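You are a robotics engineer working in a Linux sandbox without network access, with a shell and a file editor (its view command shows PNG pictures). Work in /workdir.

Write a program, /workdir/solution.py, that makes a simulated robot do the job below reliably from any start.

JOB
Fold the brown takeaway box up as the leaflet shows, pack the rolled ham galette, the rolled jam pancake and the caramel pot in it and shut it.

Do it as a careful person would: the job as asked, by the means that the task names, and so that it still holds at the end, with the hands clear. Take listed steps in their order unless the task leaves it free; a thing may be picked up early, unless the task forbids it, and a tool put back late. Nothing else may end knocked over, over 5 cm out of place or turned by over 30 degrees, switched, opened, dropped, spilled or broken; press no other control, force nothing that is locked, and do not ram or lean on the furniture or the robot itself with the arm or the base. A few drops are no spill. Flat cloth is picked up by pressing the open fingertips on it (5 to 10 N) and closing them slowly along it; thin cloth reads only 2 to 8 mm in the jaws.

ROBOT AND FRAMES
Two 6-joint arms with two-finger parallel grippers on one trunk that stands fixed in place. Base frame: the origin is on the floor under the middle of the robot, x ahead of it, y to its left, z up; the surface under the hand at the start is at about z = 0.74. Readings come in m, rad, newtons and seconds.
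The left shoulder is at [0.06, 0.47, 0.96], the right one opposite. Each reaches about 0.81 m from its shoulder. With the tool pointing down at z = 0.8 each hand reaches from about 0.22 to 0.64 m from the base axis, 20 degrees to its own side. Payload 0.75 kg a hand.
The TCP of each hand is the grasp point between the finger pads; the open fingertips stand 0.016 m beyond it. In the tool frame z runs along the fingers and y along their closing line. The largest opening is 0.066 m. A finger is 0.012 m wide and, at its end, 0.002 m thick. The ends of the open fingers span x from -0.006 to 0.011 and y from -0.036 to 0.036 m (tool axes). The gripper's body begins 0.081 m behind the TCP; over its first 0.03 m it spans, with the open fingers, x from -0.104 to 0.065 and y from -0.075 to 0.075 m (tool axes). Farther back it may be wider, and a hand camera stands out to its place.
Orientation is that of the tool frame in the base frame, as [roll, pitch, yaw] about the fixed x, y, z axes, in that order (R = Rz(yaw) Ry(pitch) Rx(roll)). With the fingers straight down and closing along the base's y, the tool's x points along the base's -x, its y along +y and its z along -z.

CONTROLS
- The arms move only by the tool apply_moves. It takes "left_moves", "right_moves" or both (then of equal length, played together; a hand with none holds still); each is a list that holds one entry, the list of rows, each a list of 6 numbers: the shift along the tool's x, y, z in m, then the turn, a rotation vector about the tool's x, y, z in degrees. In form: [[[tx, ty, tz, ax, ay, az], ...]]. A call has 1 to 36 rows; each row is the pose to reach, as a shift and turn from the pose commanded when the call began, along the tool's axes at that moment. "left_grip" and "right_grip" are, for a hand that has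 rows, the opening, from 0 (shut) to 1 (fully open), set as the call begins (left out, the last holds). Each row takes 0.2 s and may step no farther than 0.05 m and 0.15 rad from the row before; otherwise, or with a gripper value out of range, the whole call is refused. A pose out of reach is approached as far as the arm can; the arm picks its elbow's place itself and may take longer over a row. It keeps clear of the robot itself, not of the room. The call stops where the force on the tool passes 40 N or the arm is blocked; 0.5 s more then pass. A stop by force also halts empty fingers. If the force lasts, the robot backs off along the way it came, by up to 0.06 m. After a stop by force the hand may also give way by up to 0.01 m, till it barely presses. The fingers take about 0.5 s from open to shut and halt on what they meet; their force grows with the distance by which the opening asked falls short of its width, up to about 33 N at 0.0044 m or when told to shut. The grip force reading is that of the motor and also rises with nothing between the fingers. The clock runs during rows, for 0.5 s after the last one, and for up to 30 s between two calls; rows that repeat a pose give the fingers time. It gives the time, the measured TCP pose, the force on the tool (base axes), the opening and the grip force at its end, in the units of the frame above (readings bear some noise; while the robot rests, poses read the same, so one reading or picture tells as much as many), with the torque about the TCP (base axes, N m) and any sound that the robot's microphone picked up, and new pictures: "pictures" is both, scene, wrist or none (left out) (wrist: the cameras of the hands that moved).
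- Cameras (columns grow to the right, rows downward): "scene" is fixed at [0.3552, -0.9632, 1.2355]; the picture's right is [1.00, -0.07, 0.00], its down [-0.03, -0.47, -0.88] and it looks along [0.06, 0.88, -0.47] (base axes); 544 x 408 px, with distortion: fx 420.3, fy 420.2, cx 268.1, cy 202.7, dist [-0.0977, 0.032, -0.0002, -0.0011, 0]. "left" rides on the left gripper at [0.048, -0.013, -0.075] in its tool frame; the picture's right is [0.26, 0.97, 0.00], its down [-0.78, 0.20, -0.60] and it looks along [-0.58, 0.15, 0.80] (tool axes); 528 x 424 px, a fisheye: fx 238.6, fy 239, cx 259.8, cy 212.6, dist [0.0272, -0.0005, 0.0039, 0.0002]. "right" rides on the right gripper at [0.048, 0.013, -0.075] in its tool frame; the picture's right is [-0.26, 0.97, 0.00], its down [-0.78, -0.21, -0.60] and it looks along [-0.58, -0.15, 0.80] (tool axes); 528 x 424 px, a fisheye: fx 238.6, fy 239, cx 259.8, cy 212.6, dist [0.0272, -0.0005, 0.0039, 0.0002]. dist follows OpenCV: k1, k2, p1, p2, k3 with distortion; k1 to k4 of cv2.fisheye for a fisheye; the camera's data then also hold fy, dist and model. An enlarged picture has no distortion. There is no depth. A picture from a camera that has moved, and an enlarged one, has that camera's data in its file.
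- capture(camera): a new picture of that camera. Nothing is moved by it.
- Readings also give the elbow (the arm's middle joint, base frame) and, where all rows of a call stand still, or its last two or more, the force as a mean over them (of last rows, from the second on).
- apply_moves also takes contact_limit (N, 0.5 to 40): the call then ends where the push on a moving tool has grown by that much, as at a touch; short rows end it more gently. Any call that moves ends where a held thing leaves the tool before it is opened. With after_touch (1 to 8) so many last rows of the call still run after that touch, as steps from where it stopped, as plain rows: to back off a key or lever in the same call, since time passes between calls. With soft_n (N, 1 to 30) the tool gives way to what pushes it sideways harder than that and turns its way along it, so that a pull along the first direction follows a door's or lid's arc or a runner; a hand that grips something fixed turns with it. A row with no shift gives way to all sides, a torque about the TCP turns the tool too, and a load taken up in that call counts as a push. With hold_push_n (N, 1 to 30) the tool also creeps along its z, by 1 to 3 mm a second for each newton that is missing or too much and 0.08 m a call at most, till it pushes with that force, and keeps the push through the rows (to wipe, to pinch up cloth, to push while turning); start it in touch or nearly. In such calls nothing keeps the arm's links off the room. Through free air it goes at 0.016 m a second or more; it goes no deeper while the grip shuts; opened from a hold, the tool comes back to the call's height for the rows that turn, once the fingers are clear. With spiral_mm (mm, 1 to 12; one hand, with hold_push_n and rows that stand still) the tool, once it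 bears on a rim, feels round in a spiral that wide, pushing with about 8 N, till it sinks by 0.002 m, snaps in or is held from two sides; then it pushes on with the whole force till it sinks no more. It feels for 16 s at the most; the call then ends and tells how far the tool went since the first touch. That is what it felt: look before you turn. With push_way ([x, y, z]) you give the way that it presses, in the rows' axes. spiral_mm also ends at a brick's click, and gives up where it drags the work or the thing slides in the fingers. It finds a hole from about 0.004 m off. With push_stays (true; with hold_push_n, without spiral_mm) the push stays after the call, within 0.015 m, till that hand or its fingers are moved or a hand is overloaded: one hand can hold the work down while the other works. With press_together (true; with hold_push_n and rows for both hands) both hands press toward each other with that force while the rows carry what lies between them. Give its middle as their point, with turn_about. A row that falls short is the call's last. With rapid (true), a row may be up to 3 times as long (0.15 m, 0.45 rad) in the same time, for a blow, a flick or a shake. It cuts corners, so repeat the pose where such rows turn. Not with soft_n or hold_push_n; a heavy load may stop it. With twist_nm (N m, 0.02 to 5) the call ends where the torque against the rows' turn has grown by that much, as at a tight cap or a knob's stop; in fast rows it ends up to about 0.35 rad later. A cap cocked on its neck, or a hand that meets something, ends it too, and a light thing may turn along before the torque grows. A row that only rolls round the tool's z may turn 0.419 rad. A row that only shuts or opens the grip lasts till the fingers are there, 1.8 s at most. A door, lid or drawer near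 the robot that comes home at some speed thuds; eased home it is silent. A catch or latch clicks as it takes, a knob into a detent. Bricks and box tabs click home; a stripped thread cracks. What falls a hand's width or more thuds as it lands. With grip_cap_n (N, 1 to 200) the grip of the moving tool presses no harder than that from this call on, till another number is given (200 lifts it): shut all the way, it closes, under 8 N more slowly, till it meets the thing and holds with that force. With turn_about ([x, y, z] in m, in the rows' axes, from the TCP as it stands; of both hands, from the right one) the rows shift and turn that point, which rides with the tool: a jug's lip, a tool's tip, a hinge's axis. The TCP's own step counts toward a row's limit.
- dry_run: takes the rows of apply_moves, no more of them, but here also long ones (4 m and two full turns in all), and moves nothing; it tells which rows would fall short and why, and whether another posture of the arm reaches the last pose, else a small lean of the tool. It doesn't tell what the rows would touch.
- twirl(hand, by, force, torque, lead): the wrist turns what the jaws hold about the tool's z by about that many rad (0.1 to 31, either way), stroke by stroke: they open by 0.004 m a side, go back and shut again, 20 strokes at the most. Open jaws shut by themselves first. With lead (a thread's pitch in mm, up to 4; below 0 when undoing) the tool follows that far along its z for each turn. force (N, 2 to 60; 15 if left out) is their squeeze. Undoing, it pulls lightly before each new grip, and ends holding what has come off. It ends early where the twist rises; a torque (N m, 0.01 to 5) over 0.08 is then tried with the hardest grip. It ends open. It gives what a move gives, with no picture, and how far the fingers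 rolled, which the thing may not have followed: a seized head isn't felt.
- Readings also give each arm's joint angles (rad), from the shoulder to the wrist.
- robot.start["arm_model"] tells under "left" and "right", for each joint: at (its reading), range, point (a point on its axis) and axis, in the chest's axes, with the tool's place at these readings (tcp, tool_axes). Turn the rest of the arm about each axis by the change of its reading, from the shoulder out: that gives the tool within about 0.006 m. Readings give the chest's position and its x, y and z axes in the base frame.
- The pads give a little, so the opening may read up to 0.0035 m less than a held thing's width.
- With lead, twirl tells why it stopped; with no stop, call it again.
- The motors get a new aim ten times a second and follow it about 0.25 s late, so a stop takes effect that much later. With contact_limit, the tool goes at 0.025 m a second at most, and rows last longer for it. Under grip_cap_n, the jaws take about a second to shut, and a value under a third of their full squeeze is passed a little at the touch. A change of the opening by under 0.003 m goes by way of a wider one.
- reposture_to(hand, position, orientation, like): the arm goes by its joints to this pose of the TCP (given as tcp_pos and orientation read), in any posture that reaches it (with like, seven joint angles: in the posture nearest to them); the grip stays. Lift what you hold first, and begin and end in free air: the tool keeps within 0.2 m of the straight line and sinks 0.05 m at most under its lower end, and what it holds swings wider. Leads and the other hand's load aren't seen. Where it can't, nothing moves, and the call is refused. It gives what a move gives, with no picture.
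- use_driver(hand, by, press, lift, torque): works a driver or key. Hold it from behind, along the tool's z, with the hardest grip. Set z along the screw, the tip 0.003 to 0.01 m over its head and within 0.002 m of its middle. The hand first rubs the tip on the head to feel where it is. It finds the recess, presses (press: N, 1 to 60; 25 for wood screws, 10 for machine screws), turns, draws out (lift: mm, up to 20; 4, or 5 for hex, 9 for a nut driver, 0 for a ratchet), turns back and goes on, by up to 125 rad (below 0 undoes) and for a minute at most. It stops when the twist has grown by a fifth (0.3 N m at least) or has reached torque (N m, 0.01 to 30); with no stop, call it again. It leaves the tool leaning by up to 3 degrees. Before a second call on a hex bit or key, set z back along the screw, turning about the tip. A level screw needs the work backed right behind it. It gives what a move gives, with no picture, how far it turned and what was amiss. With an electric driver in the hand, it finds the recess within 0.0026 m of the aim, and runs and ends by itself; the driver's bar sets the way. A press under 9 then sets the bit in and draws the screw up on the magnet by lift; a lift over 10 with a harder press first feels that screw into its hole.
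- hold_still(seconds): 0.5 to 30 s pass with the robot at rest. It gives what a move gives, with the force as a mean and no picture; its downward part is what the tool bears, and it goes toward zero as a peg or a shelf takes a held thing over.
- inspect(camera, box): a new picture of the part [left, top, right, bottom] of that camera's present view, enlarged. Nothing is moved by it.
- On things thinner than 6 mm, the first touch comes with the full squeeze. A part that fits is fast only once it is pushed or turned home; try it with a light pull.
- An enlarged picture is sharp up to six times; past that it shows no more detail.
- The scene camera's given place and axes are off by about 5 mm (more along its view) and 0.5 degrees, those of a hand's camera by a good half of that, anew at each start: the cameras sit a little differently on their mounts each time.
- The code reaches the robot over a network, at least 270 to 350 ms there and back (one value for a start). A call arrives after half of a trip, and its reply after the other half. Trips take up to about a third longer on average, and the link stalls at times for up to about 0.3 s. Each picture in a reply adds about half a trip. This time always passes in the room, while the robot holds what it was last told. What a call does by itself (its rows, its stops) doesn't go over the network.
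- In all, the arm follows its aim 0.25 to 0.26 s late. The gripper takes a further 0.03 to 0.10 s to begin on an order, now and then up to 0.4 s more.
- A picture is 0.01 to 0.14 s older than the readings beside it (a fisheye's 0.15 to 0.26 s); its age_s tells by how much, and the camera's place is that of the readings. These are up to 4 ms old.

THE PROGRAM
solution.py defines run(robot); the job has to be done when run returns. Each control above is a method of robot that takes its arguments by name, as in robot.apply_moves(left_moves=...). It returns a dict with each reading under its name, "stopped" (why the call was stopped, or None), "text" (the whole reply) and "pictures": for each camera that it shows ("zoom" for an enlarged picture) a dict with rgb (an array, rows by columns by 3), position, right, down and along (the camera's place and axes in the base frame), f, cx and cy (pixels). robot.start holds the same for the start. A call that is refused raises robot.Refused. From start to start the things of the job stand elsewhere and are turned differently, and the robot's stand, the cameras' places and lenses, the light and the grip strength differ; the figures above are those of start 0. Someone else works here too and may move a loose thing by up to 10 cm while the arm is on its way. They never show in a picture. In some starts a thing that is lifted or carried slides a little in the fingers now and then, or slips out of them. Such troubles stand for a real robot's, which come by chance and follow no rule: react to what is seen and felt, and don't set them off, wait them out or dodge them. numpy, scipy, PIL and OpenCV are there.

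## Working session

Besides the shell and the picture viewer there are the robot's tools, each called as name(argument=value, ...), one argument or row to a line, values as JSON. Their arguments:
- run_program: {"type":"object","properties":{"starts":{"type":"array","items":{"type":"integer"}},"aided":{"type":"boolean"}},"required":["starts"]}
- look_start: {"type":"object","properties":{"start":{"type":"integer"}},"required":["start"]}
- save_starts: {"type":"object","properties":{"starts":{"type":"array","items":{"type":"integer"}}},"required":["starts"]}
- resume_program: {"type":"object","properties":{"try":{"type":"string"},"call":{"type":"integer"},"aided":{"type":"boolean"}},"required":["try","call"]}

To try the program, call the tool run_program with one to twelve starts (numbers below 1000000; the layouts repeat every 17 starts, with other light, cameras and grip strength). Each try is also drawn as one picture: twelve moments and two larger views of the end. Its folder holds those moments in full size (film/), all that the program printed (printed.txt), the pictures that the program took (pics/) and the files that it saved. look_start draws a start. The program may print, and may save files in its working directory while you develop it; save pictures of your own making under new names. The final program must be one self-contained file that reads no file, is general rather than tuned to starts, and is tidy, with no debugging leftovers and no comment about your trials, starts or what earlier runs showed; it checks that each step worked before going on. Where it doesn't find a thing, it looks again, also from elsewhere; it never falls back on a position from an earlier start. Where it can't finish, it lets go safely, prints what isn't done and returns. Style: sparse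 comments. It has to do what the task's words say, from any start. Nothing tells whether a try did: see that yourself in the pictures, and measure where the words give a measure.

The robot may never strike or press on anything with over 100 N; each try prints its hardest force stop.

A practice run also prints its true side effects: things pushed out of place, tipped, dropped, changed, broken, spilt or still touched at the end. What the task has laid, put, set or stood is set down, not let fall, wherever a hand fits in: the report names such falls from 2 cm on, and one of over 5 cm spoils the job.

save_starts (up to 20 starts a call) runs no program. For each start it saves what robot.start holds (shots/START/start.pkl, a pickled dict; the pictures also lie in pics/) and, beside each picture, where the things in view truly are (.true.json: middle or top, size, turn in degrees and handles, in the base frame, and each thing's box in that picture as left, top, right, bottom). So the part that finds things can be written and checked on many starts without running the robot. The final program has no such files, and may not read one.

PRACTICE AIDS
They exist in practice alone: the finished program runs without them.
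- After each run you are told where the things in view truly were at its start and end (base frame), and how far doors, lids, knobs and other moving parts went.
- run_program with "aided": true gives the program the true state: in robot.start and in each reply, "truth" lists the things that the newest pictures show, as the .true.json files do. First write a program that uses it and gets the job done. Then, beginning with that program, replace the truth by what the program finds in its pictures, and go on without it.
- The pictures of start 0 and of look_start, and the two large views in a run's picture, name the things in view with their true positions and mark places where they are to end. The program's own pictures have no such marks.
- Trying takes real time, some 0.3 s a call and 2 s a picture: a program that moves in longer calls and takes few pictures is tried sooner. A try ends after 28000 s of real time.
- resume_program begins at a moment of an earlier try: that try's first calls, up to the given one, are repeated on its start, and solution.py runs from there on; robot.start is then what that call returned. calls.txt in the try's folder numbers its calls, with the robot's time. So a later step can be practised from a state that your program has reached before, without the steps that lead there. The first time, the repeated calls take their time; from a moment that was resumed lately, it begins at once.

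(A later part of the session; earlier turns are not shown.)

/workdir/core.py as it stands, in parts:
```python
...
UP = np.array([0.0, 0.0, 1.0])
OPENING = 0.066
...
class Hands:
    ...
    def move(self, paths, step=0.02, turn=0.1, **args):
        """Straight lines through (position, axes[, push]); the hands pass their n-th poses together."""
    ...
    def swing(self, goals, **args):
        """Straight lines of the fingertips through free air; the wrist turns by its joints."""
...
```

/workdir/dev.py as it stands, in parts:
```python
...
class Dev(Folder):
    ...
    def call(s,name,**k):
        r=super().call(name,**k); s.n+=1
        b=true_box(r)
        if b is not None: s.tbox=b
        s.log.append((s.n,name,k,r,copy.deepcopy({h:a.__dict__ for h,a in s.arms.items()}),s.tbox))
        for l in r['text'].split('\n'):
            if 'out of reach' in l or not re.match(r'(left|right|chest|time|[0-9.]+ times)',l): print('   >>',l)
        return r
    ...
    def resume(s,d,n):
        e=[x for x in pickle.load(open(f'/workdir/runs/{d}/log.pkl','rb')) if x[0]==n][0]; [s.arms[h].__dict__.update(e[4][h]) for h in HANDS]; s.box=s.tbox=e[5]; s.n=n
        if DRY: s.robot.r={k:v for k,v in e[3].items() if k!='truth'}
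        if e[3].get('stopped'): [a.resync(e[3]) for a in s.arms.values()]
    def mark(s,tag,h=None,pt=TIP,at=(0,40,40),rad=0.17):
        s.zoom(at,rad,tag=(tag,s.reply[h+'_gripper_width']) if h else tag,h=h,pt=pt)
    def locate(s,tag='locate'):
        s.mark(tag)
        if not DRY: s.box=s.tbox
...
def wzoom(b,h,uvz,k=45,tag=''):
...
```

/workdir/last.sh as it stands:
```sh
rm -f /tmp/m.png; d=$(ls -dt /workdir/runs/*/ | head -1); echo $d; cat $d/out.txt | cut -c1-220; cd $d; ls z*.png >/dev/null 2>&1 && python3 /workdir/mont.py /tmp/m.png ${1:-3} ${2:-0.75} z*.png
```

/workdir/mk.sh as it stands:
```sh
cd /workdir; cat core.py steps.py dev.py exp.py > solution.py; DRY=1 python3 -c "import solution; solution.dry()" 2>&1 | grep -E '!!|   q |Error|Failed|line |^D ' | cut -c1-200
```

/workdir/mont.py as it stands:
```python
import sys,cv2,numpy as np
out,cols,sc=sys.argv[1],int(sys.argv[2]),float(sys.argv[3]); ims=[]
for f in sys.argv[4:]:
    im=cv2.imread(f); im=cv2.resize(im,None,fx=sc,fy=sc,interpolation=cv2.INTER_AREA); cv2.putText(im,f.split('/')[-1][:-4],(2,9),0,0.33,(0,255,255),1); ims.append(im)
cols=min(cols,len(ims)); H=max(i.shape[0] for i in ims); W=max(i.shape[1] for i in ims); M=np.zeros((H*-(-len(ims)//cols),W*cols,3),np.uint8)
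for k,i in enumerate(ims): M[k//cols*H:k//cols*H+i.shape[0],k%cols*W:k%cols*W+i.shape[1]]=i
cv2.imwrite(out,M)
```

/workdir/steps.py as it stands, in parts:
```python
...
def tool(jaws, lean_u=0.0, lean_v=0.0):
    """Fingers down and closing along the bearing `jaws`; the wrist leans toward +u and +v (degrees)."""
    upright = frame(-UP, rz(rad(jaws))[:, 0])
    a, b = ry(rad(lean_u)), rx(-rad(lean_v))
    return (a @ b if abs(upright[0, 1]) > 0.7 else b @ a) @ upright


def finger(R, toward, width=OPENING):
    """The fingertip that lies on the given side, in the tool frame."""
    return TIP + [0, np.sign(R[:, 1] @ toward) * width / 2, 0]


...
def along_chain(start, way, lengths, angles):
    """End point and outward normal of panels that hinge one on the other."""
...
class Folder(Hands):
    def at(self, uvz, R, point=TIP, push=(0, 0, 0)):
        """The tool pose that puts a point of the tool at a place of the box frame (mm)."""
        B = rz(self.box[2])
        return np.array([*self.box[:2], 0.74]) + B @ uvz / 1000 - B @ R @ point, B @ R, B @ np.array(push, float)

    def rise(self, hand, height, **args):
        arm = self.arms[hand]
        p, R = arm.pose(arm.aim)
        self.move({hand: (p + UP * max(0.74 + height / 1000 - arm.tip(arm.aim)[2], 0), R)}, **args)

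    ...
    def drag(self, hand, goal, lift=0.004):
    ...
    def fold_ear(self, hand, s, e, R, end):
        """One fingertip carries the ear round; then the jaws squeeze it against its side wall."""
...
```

```bash
cd /workdir && sh last.sh 4 0.6 | grep -v '!!'
```

```text
/workdir/runs/042_start12/
#90 t176 ('curl', 0.0578) {'Sn': 92, 'T': 57, 'I': 14, 'F': 90, 'EFn': 90, 'EFp': 117, 'EBn': -1, 'Sp': 71, 'EBp': -1} box [369.2 -70.   -1.1] [-12.8  41.6  71.2] [-6.8, 9.1, 8.3]
#92 t184 ('rocked', 0.054) {'Sn': 92, 'T': 66, 'I': 34, 'F': 90, 'EFn': 90, 'EFp': 104, 'EBn': -1, 'Sp': 87, 'EBp': -1} box [369.6 -70.   -1.1] [-13.   36.2  50.9] [-7.3, 10.2, 8.1]
#94 t186 ('eased', 0.0543) {'Sn': 88, 'T': 66, 'I': 35, 'F': 90, 'EFn': 90, 'EFp': 104, 'EBn': -1, 'Sp': 88, 'EBp': -1} box [369.8 -70.   -1.1] [-13.3  36.2  49.2] [-6.2, 8.6, 6.7]
#96 t188 ('roll', 0.0473) {'Sn': 89, 'I': 38, 'T': 79, 'F': 90, 'EFn': 90, 'EFp': 94, 'EBn': -1, 'Sp': 88, 'EBp': -1} box [369.8 -70.   -1.1] [-14.   38.8  37. ] [-6.4, 9.8, 4.7]
#98 t190 ('roll', 0.037) {'Sn': 89, 'I': 43, 'T': 91, 'F': 90, 'EFn': 90, 'EFp': 92, 'EBn': -1, 'Sp': 89, 'EBp': -1} box [369.8 -71.2  -1.6] [-16.1  47.1  25.3] [-6.1, 10.7, 6.5]
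   >> stopped in row 2 (left hand): the held thing left the tool; the commanded pose is now the measured one
#101 t194 ('roll', 0.0294) {'Sn': 89, 'I': 59, 'F': 89, 'T': 93, 'EFn': 90, 'EFp': 90, 'EBn': -1, 'Sp': 90, 'EBp': -1} box [370.  -74.   -2.6] [-20.7  57.3  19.4] [-3.1, 3.3, 0.3]
#103 t196 ('roll', 0.0208) {'Sn': 89, 'I': 69, 'F': 89, 'T': 92, 'EFn': 90, 'EFp': 90, 'EBn': -1, 'Sp': 90, 'B': 1, 'EBp': -1} box [370.2 -74.   -2.4] [-21.7  66.6  21.5] [-9.5, 13.3, -0.2]
#105 t198 ('shut', 0.0084) {'Sn': 88, 'I': 109, 'F': 90, 'T': 71, 'EFn': 90, 'EFp': 90, 'EBn': -1, 'Sp': 88, 'EBp': -1} box [370.2 -74.   -2.4] [-21.7  81.   23.7] [9.4, -14.5, -8.1]
#107 t201 ('pressed', 0.0084) {'Sn': 88, 'I': 108, 'F': 90, 'T': 73, 'EFn': 90, 'EFp': 90, 'EBn': -1, 'Sp': 88, 'EBp': -1} box [370.  -73.2  -2.1] [-21.   80.8  22.2] [-6.9, 7.1, 18.9]
#110 t204 locate {'Sn': 88, 'T': 74, 'I': 105, 'F': 90, 'EFn': 90, 'EBn': -1, 'EFp': 90, 'Sp': 88, 'EBp': -1} box [370.  -73.2  -2.1]
```

```bash
cd /workdir
cat > exp.py <<'E'
START=12
def go(b):
    b.resume('042_start12',110); h='left'; R=tool(90,0,10)
    wzoom(b,'right',(50,75,5),60,'before')
    b.swing({h:b.at((10,80,70),tool(0,0,15))},grip={h:0.03})
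    R=tool(0,0,15)
    for f in(8,16,24):
        b.move({h:[b.at((10,78,62),R),b.at((10,78,57),R,push=-f*UP)]},step=0.004,wait=1); b.mark(f,h)
        b.move({h:b.at((10,78,68),R)}); b.mark('off')
    wzoom(b,'right',(50,75,5),60,'after')
E
sh mk.sh
```

```text
(no output)
```

resume_program(
  try="042_start12",
  call=110,
  aided=true,
)

```text
start 12: the program ran to its end; ended at 225 s after 15 calls; force stops 0; side effects: crepe box right side is still touched; picture: runs/043_start12/film.png
truly, at the start (base frame, m): brown takeaway box middle [0.4, -0.122, 0.741], turned 179.0 degrees; rolled ham galette middle [0.539, 0.119, 0.752], turned 26.0 degrees; brown takeaway box inside top [0.4, -0.124, 0.743], turned 179.0 degrees; rolled jam pancake middle [0.425, 0.163, 0.752], turned -98.0 degrees; caramel pot middle [0.336, 0.225, 0.749], turned 149.0 degrees; brown takeaway box inner wall middle [0.402, 0.048, 0.741], turned to -0.0 degrees (shut 90.0, open 0.0); brown takeaway box wall top middle [0.402, 0.019, 0.741], turned to -0.0 degrees (shut 90.0, open 0.0); brown takeaway box front wall middle [0.401, -0.011, 0.741], turned to -0.0 degrees (shut 90.0, open 0.0); brown takeaway box right front ear middle [0.281, -0.01, 0.741], turned to -0.0 degrees (shut 90.0, open 0.0); brown takeaway box right side middle [0.279, -0.12, 0.741], turned to 0.0 degrees (shut 90.0, open 0.0); brown takeaway box left front ear middle [0.522, -0.014, 0.741], turned to -0.0 degrees (shut 90.0, open 0.0); brown takeaway box right back ear middle [0.278, -0.23, 0.741], turned to 0.0 degrees (shut 90.0, open 0.0); brown takeaway box back wall middle [0.398, -0.233, 0.741], turned to -0.0 degrees (shut 90.0, open 0.0); brown takeaway box right lid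 wing middle [0.287, -0.34, 0.741], turned to 0.0 degrees (shut 90.0, open 0.0); brown takeaway box left side middle [0.52, -0.124, 0.741], turned to 0.0 degrees (shut 90.0, open 0.0); brown takeaway box lid middle [0.397, -0.338, 0.741], turned to 0.0 degrees (shut 90.0, open 0.0)
truly, at the end (base frame, m): brown takeaway box middle [0.37, -0.073, 0.743], turned 178.0 degrees; rolled ham galette middle [0.539, 0.119, 0.752], turned 26.0 degrees; brown takeaway box inside top [0.37, -0.075, 0.744], turned 178.0 degrees; rolled jam pancake middle [0.425, 0.163, 0.752], turned -98.0 degrees; caramel pot middle [0.336, 0.225, 0.749], turned 149.0 degrees; brown takeaway box right side middle [0.275, -0.07, 0.768], turned to 88.6 degrees (shut 90.0, open 0.0); brown takeaway box wall top middle [0.372, 0.008, 0.796], turned to 79.8 degrees (shut 90.0, open 0.0); brown takeaway box inner wall middle [0.372, 0.004, 0.771], turned to 99.3 degrees (shut 90.0, open 0.0); brown takeaway box front wall middle [0.372, 0.011, 0.769], turned to 89.6 degrees (shut 90.0, open 0.0); brown takeaway box left front ear middle [0.437, 0.006, 0.771], turned to 89.6 degrees (shut 90.0, open 0.0); brown takeaway box right front ear middle [0.307, 0.01, 0.769], turned to 89.8 degrees (shut 90.0, open 0.0); brown takeaway box right back ear middle [0.271, -0.18, 0.768], turned to -0.9 degrees (shut 90.0, open 0.0); brown takeaway box left side middle [0.464, -0.076, 0.77], turned to 88.7 degrees (shut 90.0, open 0.0); brown takeaway box back wall middle [0.366, -0.184, 0.743], turned to 0.2 degrees (shut 90.0, open 0.0); brown takeaway box right lid wing middle [0.253, -0.289, 0.742], turned to 0.2 degrees (shut 90.0, open 0.0); brown takeaway box left back ear middle [0.461, -0.186, 0.77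], turned to -0.7 degrees (shut 90.0, open 0.0)
truly, parts that move: brown takeaway box inner wall turns from 90 (shut) to 0 (open) degrees: -0 at the start, -0 to 109.4 on the way, 99.3 at the end; brown takeaway box wall top turns from 90 (shut) to 0 (open) degrees: -0 at the start, -0 to 93.1 on the way, 79.8 at the end; brown takeaway box front wall turns from 90 (shut) to 0 (open) degrees: -0 at the start, -0 to 90.5 on the way, 89.6 at the end; brown takeaway box right front ear turns from 90 (shut) to 0 (open) degrees: -0 at the start, -0 to 90.6 on the way, 89.8 at the end; brown takeaway box right side turns from 90 (shut) to 0 (open) degrees: 0 at the start, 0 to 92 on the way, 88.6 at the end; brown takeaway box left front ear turns from 90 (shut) to 0 (open) degrees: -0 at the start, -0 to 117.2 on the way, 89.6 at the end; brown takeaway box right back ear turns from 90 (shut) to 0 (open) degrees: 0 at the start, -1 to 0 on the way, -0.9 at the end; brown takeaway box back wall turns from 90 (shut) to 0 (open) degrees: -0 at the start, -0 to 0.7 on the way, 0.2 at the end
```

```bash
cd /workdir && sh last.sh 4 0.7 | grep -v '!!'
```

```text
/workdir/runs/043_start12/
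#114 t212 (8, 0.0294) {'Sn': 88, 'T': 76, 'I': 103, 'F': 90, 'EFp': 90, 'EFn': 90, 'EBn': -1, 'Sp': 89, 'EBp': -1} box [370.  -73.2  -2.1] [10.1 80.  56.3] [4.9, -5.1, 14.3]
#116 t214 off {'Sn': 88, 'T': 76, 'I': 102, 'F': 90, 'EFp': 90, 'EFn': 90, 'EBn': -1, 'Sp': 89, 'EBp': -1} box [370.  -73.2  -2.1]
#118 t217 (16, 0.0294) {'Sn': 88, 'T': 78, 'I': 101, 'F': 90, 'EFp': 90, 'EFn': 90, 'EBn': -1, 'Sp': 89, 'EBp': -1} box [370.  -73.2  -2.1] [ 9.7 81.8 55.7] [1.5, 0.0, 23.3]
#120 t219 off {'Sn': 88, 'T': 79, 'I': 100, 'F': 90, 'EFp': 90, 'EFn': 90, 'EBn': -1, 'Sp': 89, 'EBp': -1} box [370.  -73.2  -2.1]
#122 t222 (24, 0.0292) {'Sn': 89, 'T': 80, 'I': 99, 'F': 90, 'EFp': 90, 'EFn': 91, 'EBn': -1, 'Sp': 89, 'EBp': -1} box [370.  -73.2  -2.1] [10.  81.2 55.7] [-0.2, 0.0, 30.9]
#124 t224 off {'Sn': 89, 'T': 80, 'I': 99, 'F': 90, 'EFp': 90, 'EFn': 90, 'EBn': -1, 'Sp': 89, 'EBp': -1} box [370.  -73.   -1.9]
```

View /tmp/m.png

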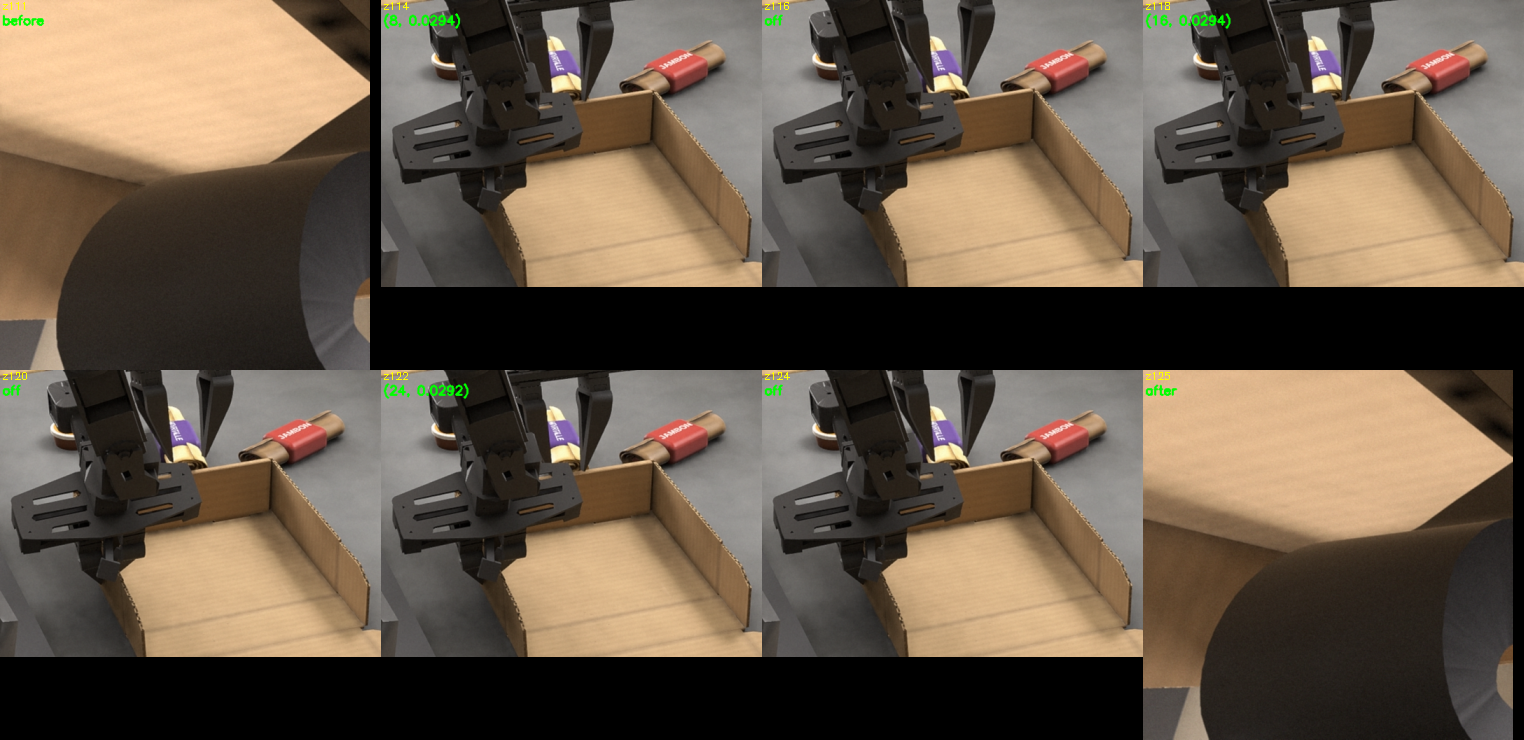

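```bash
cd /workdir && cat >> steps.py <<'E'

    def seat_front(self):
        h, R = "right", tool(180, 0, -15)
        self.swing({h: self.at((0, 78, 75), R)}, grip={h: 0.05})
        for f in (12, 22):
            self.move({h: [self.at((0, 78, 62), R), self.at((0, 78, 57), R, push=-f * UP)]}, step=0.004, wait=1)
            self.mark("seat", h)
            self.rise(h, 75)

    def take_front(self):
        h, R = "left", tool(90)
        self.swing({h: self.at((0, 80.7, 80), R)}, grip={h: 0.036})
        self.move({h: self.at((0, 80.7, 14), R)}, step=0.012, free=True)
        self.move({h: self.at((0, 80.7, 13), R)}, grip={h: 0}, wait=3)

    def raise_back(self):
        h, R = "right", tool(90, 0, -45)
        lower = finger(R, -V)
        holder = self.arms["left"]
        p, Q = holder.pose(holder.aim)

        def pose(a):
            point, out = along_chain((0, -84, 1.5), -V, [np.interp(a, [10, 50], [232, 205])], [a])
            return self.at(point + 1.5 * out, R, lower, -out)

        self.swing({h: self.at((0, -360, 60), R, lower)}, grip={h: OPENING})
        self.move({h: self.at((0, -360, 18), R, lower), "left": (p + 0.075 * UP, Q)})
        self.mark("lifted", h, lower)
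        self.move({h: [self.at((0, -315, 18), R, lower), pose(20), pose(25)], "left": [(p + 0.075 * UP, Q), (p + 0.003 * UP, Q), (p, Q, -5 * UP)]}, step=0.012)
        self.mark("under", h, lower)
        for wait in (1, 30, 60):
            self.move({h: [pose(a) for a in np.linspace(35, 98, 7)]})
            self.mark("up", h, lower)
            for _ in range(wait // 30):
                self.call("hold_still", seconds=30)
            self.move({h: [pose(a) for a in np.linspace(85, 30, 6)]})
            self.mark("back", h, lower)
E
cat > exp.py <<'E'
START=12
def go(b):
    b.resume('042_start12',110); h='right'
    b.swing({'left':b.at((0,220,110),tool(90,0,20))})
    b.drag(h,(0.365,-0.06,0)); b.move({h:b.arms[h].pose(b.arms[h].aim)},grip={h:0.03}); b.rise(h,75); b.locate()
    b.seat_front(); b.swing({h:b.at((0,-100,100),tool(180,0,-25))}); b.locate()
    b.take_front(); b.drag('left',(0.365,-0.03,0)); b.locate()
    for s in(1,-1): b.fold_ear(h,s,-1,tool(180,0,-25),160)
    b.locate()
    b.raise_back()
E
sed -i 's/at=(0,40,40),rad=0.17/at=(0,-80,90),rad=0.25/' dev.py
sh mk.sh
```

```text
  !! 112 drag:self.move({hand: path + [(path[-1][0] - lift * UP, {'rplat': 10}
  !! 113 go:b.drag(h,(0.365,-0.06,0)); b.move({h:b.arms[h].pos {'rplat': 10}
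```

resume_program(
  try="042_start12",
  call=110,
  aided=true,
)

```text
start 12: the program ran to its end; ended at 397 s after 50 calls; force stops 0; side effects: crepe box front is still touched; crepe box inner is still touched; picture: runs/044_start12/film.png
truly, at the start (base frame, m): brown takeaway box middle [0.4, -0.122, 0.741], turned 179.0 degrees; rolled ham galette middle [0.539, 0.119, 0.752], turned 26.0 degrees; brown takeaway box inside top [0.4, -0.124, 0.743], turned 179.0 degrees; rolled jam pancake middle [0.425, 0.163, 0.752], turned -98.0 degrees; caramel pot middle [0.336, 0.225, 0.749], turned 149.0 degrees; brown takeaway box inner wall middle [0.402, 0.048, 0.741], turned to -0.0 degrees (shut 90.0, open 0.0); brown takeaway box wall top middle [0.402, 0.019, 0.741], turned to -0.0 degrees (shut 90.0, open 0.0); brown takeaway box front wall middle [0.401, -0.011, 0.741], turned to -0.0 degrees (shut 90.0, open 0.0); brown takeaway box right front ear middle [0.281, -0.01, 0.741], turned to -0.0 degrees (shut 90.0, open 0.0); brown takeaway box right side middle [0.279, -0.12, 0.741], turned to 0.0 degrees (shut 90.0, open 0.0); brown takeaway box left front ear middle [0.522, -0.014, 0.741], turned to -0.0 degrees (shut 90.0, open 0.0); brown takeaway box right back ear middle [0.278, -0.23, 0.741], turned to 0.0 degrees (shut 90.0, open 0.0); brown takeaway box back wall middle [0.398, -0.233, 0.741], turned to -0.0 degrees (shut 90.0, open 0.0); brown takeaway box right lid wing middle [0.287, -0.34, 0.741], turned to 0.0 degrees (shut 90.0, open 0.0); brown takeaway box left side middle [0.52, -0.124, 0.741], turned to 0.0 degrees (shut 90.0, open 0.0); brown takeaway box lid middle [0.397, -0.338, 0.741], turned to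 0.0 degrees (shut 90.0, open 0.0)
truly, at the end (base frame, m): brown takeaway box middle [0.366, -0.028, 0.741], turned -180.0 degrees; rolled ham galette middle [0.539, 0.119, 0.752], turned 26.0 degrees; brown takeaway box inside top [0.366, -0.03, 0.743], turned -180.0 degrees; rolled jam pancake middle [0.425, 0.163, 0.752], turned -98.0 degrees; caramel pot middle [0.336, 0.225, 0.749], turned 149.0 degrees; brown takeaway box front wall middle [0.366, 0.056, 0.768], turned to 89.6 degrees (shut 90.0, open 0.0); brown takeaway box inner wall middle [0.366, 0.05, 0.768], turned to 89.7 degrees (shut 90.0, open 0.0); brown takeaway box lid flap middle [0.366, -0.282, 0.902], turned to 1.2 degrees (shut 90.0, open 0.0); brown takeaway box wall top middle [0.366, 0.053, 0.794], turned to 90.9 degrees (shut 90.0, open 0.0); brown takeaway box left front ear middle [0.431, 0.053, 0.768], turned to 89.6 degrees (shut 90.0, open 0.0); brown takeaway box right front ear middle [0.301, 0.053, 0.768], turned to 89.6 degrees (shut 90.0, open 0.0); brown takeaway box lid middle [0.366, -0.209, 0.831], turned to 2.9 degrees (shut 90.0, open 0.0); brown takeaway box left side middle [0.461, -0.028, 0.768], turned to 89.3 degrees (shut 90.0, open 0.0); brown takeaway box right side middle [0.272, -0.028, 0.768], turned to 89.3 degrees (shut 90.0, open 0.0); brown takeaway box right lid wing middle [0.256, -0.212, 0.834], turned to 0.2 degrees (shut 90.0, open 0.0); brown takeaway box left lid wing middle [0.476, -0.212, 0.834], turned to 0.4 degrees (shut 90.0, open 0.0)
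truly, parts that move: brown takeaway box inner wall turns from 90 (shut) to 0 (open) degrees: -0 at the start, -0 to 104.8 on the way, 89.7 at the end; brown takeaway box wall top turns from 90 (shut) to 0 (open) degrees: -0 at the start, -0 to 91.4 on the way, 90.9 at the end; brown takeaway box front wall turns from 90 (shut) to 0 (open) degrees: -0 at the start, -0 to 90.3 on the way, 89.6 at the end; brown takeaway box right front ear turns from 90 (shut) to 0 (open) degrees: -0 at the start, -0 to 89.9 on the way, 89.6 at the end; brown takeaway box right side turns from 90 (shut) to 0 (open) degrees: 0 at the start, 0 to 89.4 on the way, 89.3 at the end; brown takeaway box left front ear turns from 90 (shut) to 0 (open) degrees: -0 at the start, -0 to 89.9 on the way, 89.6 at the end; brown takeaway box right back ear turns from 90 (shut) to 0 (open) degrees: 0 at the start, -0.9 to 162 on the way, 86 at the end; brown takeaway box back wall turns from 90 (shut) to 0 (open) degrees: -0 at the start, -1.6 to 90 on the way, 90 at the end
```

```bash
cd /workdir && sh last.sh 6 0.5 | grep -v '!!'
```

```text
/workdir/runs/044_start12/
#115 t214 locate {'Sn': 88, 'EFn': 90, 'EBn': -1, 'T': 75, 'I': 104, 'F': 90, 'EFp': 90, 'Sp': 88, 'EBp': -1} box [367.2 -60.    0.5]
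   >> heard: click, click
#118 t221 ('seat', 0.0497) {'T': 82, 'I': 97, 'F': 90, 'EFn': 90, 'EFp': 90, 'Sn': 89, 'Sp': 89, 'B': -2, 'EBn': -1, 'EBp': -1} box [367.2 -59.8   0.3] [-1.6 78.1 56. ] [0.2, -0.2, 20.7]
#121 t226 ('seat', 0.0497) {'T': 90, 'I': 89, 'F': 90, 'EFn': 90, 'EFp': 90, 'Sn': 89, 'Sp': 89, 'B': -2, 'EBn': -1, 'EBp': -1} box [367.  -60.2   0.5] [-1.2 77.8 54.9] [3.0, 4.4, 29.7]
#124 t232 locate {'EBp': -1, 'EBn': -1, 'T': 91, 'Sp': 89, 'Sn': 89, 'F': 90, 'I': 88, 'EFn': 90} box [366.8 -61.    0.5]
#129 t243 locate {'F': 90, 'I': 89, 'T': 91, 'EFp': 90, 'EFn': 90, 'Sp': 89, 'Sn': 89, 'EBp': -1, 'EBn': -1} box [364.2 -29.   -0.5]
#132 t252 ('round', 0.0659) {'I': 89, 'F': 90, 'T': 91, 'EBp': 166, 'EFp': 90, 'EFn': 90, 'Sp': 89, 'Sn': 89, 'EBn': -1} box [364.  -29.   -0.6] [ 78.7 -43.3  40.7] [-9.3, -7.7, 2.0]
#137 t264 ('round', 0.0656) {'F': 90, 'I': 89, 'T': 91, 'EBn': 162, 'EFp': 90, 'EFn': 90, 'Sn': 89, 'EBp': 88, 'Sp': 89} box [364.2 -29.   -0.5] [-73.6 -44.2  40. ] [8.3, 7.8, -6.1]
#140 t268 locate {'F': 90, 'I': 89, 'T': 91, 'EFn': 90, 'EBn': 86, 'EBp': 88, 'Sp': 89, 'Sn': 89} box [364.  -29.   -0.6]
#143 t275 ('lifted', 0.0659) {'F': 90, 'I': 90, 'T': 91, 'EFp': 90, 'EFn': 90, 'Sp': 89, 'Sn': 89, 'L': -1} box [365.1 -28.2  -0.4] [  -0.6 -360.2   17.7] [-5.7, 0.2, 5.2]
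#145 t278 ('under', 0.0659) {'I': 90, 'F': 90, 'T': 91, 'K': 2, 'EFp': 90, 'EFn': 90, 'L': 13, 'Sp': 89, 'Sn': 89} box [364.9 -27.2  -0.2] [  -1.6 -289.8   94.5] [-1.6, -0.8, -7.9]
#147 t283 ('up', 0.0659) {'I': 90, 'F': 90, 'K': 1, 'T': 91, 'EFn': 90, 'L': 14, 'Sp': 89, 'Sn': 89, 'B': 86} box [365.  -27.4  -0.2] [  1.9 -62.7 204.5] [-6.7, -7.0, -0.4]
#149 t287 ('back', 0.0659) {'I': 90, 'F': 90, 'K': 1, 'T': 91, 'EFp': 90, 'EFn': 90, 'L': 3, 'Sp': 89, 'Sn': 89} box [364.9 -27.5  -0.2] [  -1.4 -275.5  111.1] [1.5, 0.5, 4.0]
#151 t291 ('up', 0.0659) {'I': 90, 'F': 90, 'K': 1, 'T': 91, 'EFn': 90, 'L': 10, 'Sp': 89, 'Sn': 89, 'B': 89} box [365.2 -27.6  -0.3] [  1.9 -62.5 204.4] [-7.1, -7.1, -0.7]
#154 t326 ('back', 0.0659) {'I': 90, 'F': 90, 'K': 1, 'T': 91, 'EFp': 90, 'EFn': 90, 'L': 3, 'Sp': 89, 'Sn': 89} box [366. -28.   0.] [  -3.4 -275.6  111.9] [2.5, 0.0, 4.0]
#156 t330 ('up', 0.0659) {'I': 90, 'F': 90, 'K': 1, 'T': 91, 'EFn': 90, 'L': 9, 'Sp': 89, 'Sn': 89, 'B': 90} box [366. -28.   0.] [  0.8 -62.1 204.9] [-7.2, -7.3, -0.1]
#160 t396 ('back', 0.0659) {'F': 90, 'I': 90, 'K': 1, 'T': 91, 'EFp': 90, 'EFn': 90, 'L': 3, 'Sp': 89, 'Sn': 89} box [366. -28.   0.] [  -3.9 -274.8  111.3] [3.0, 1.0, 3.0]
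```

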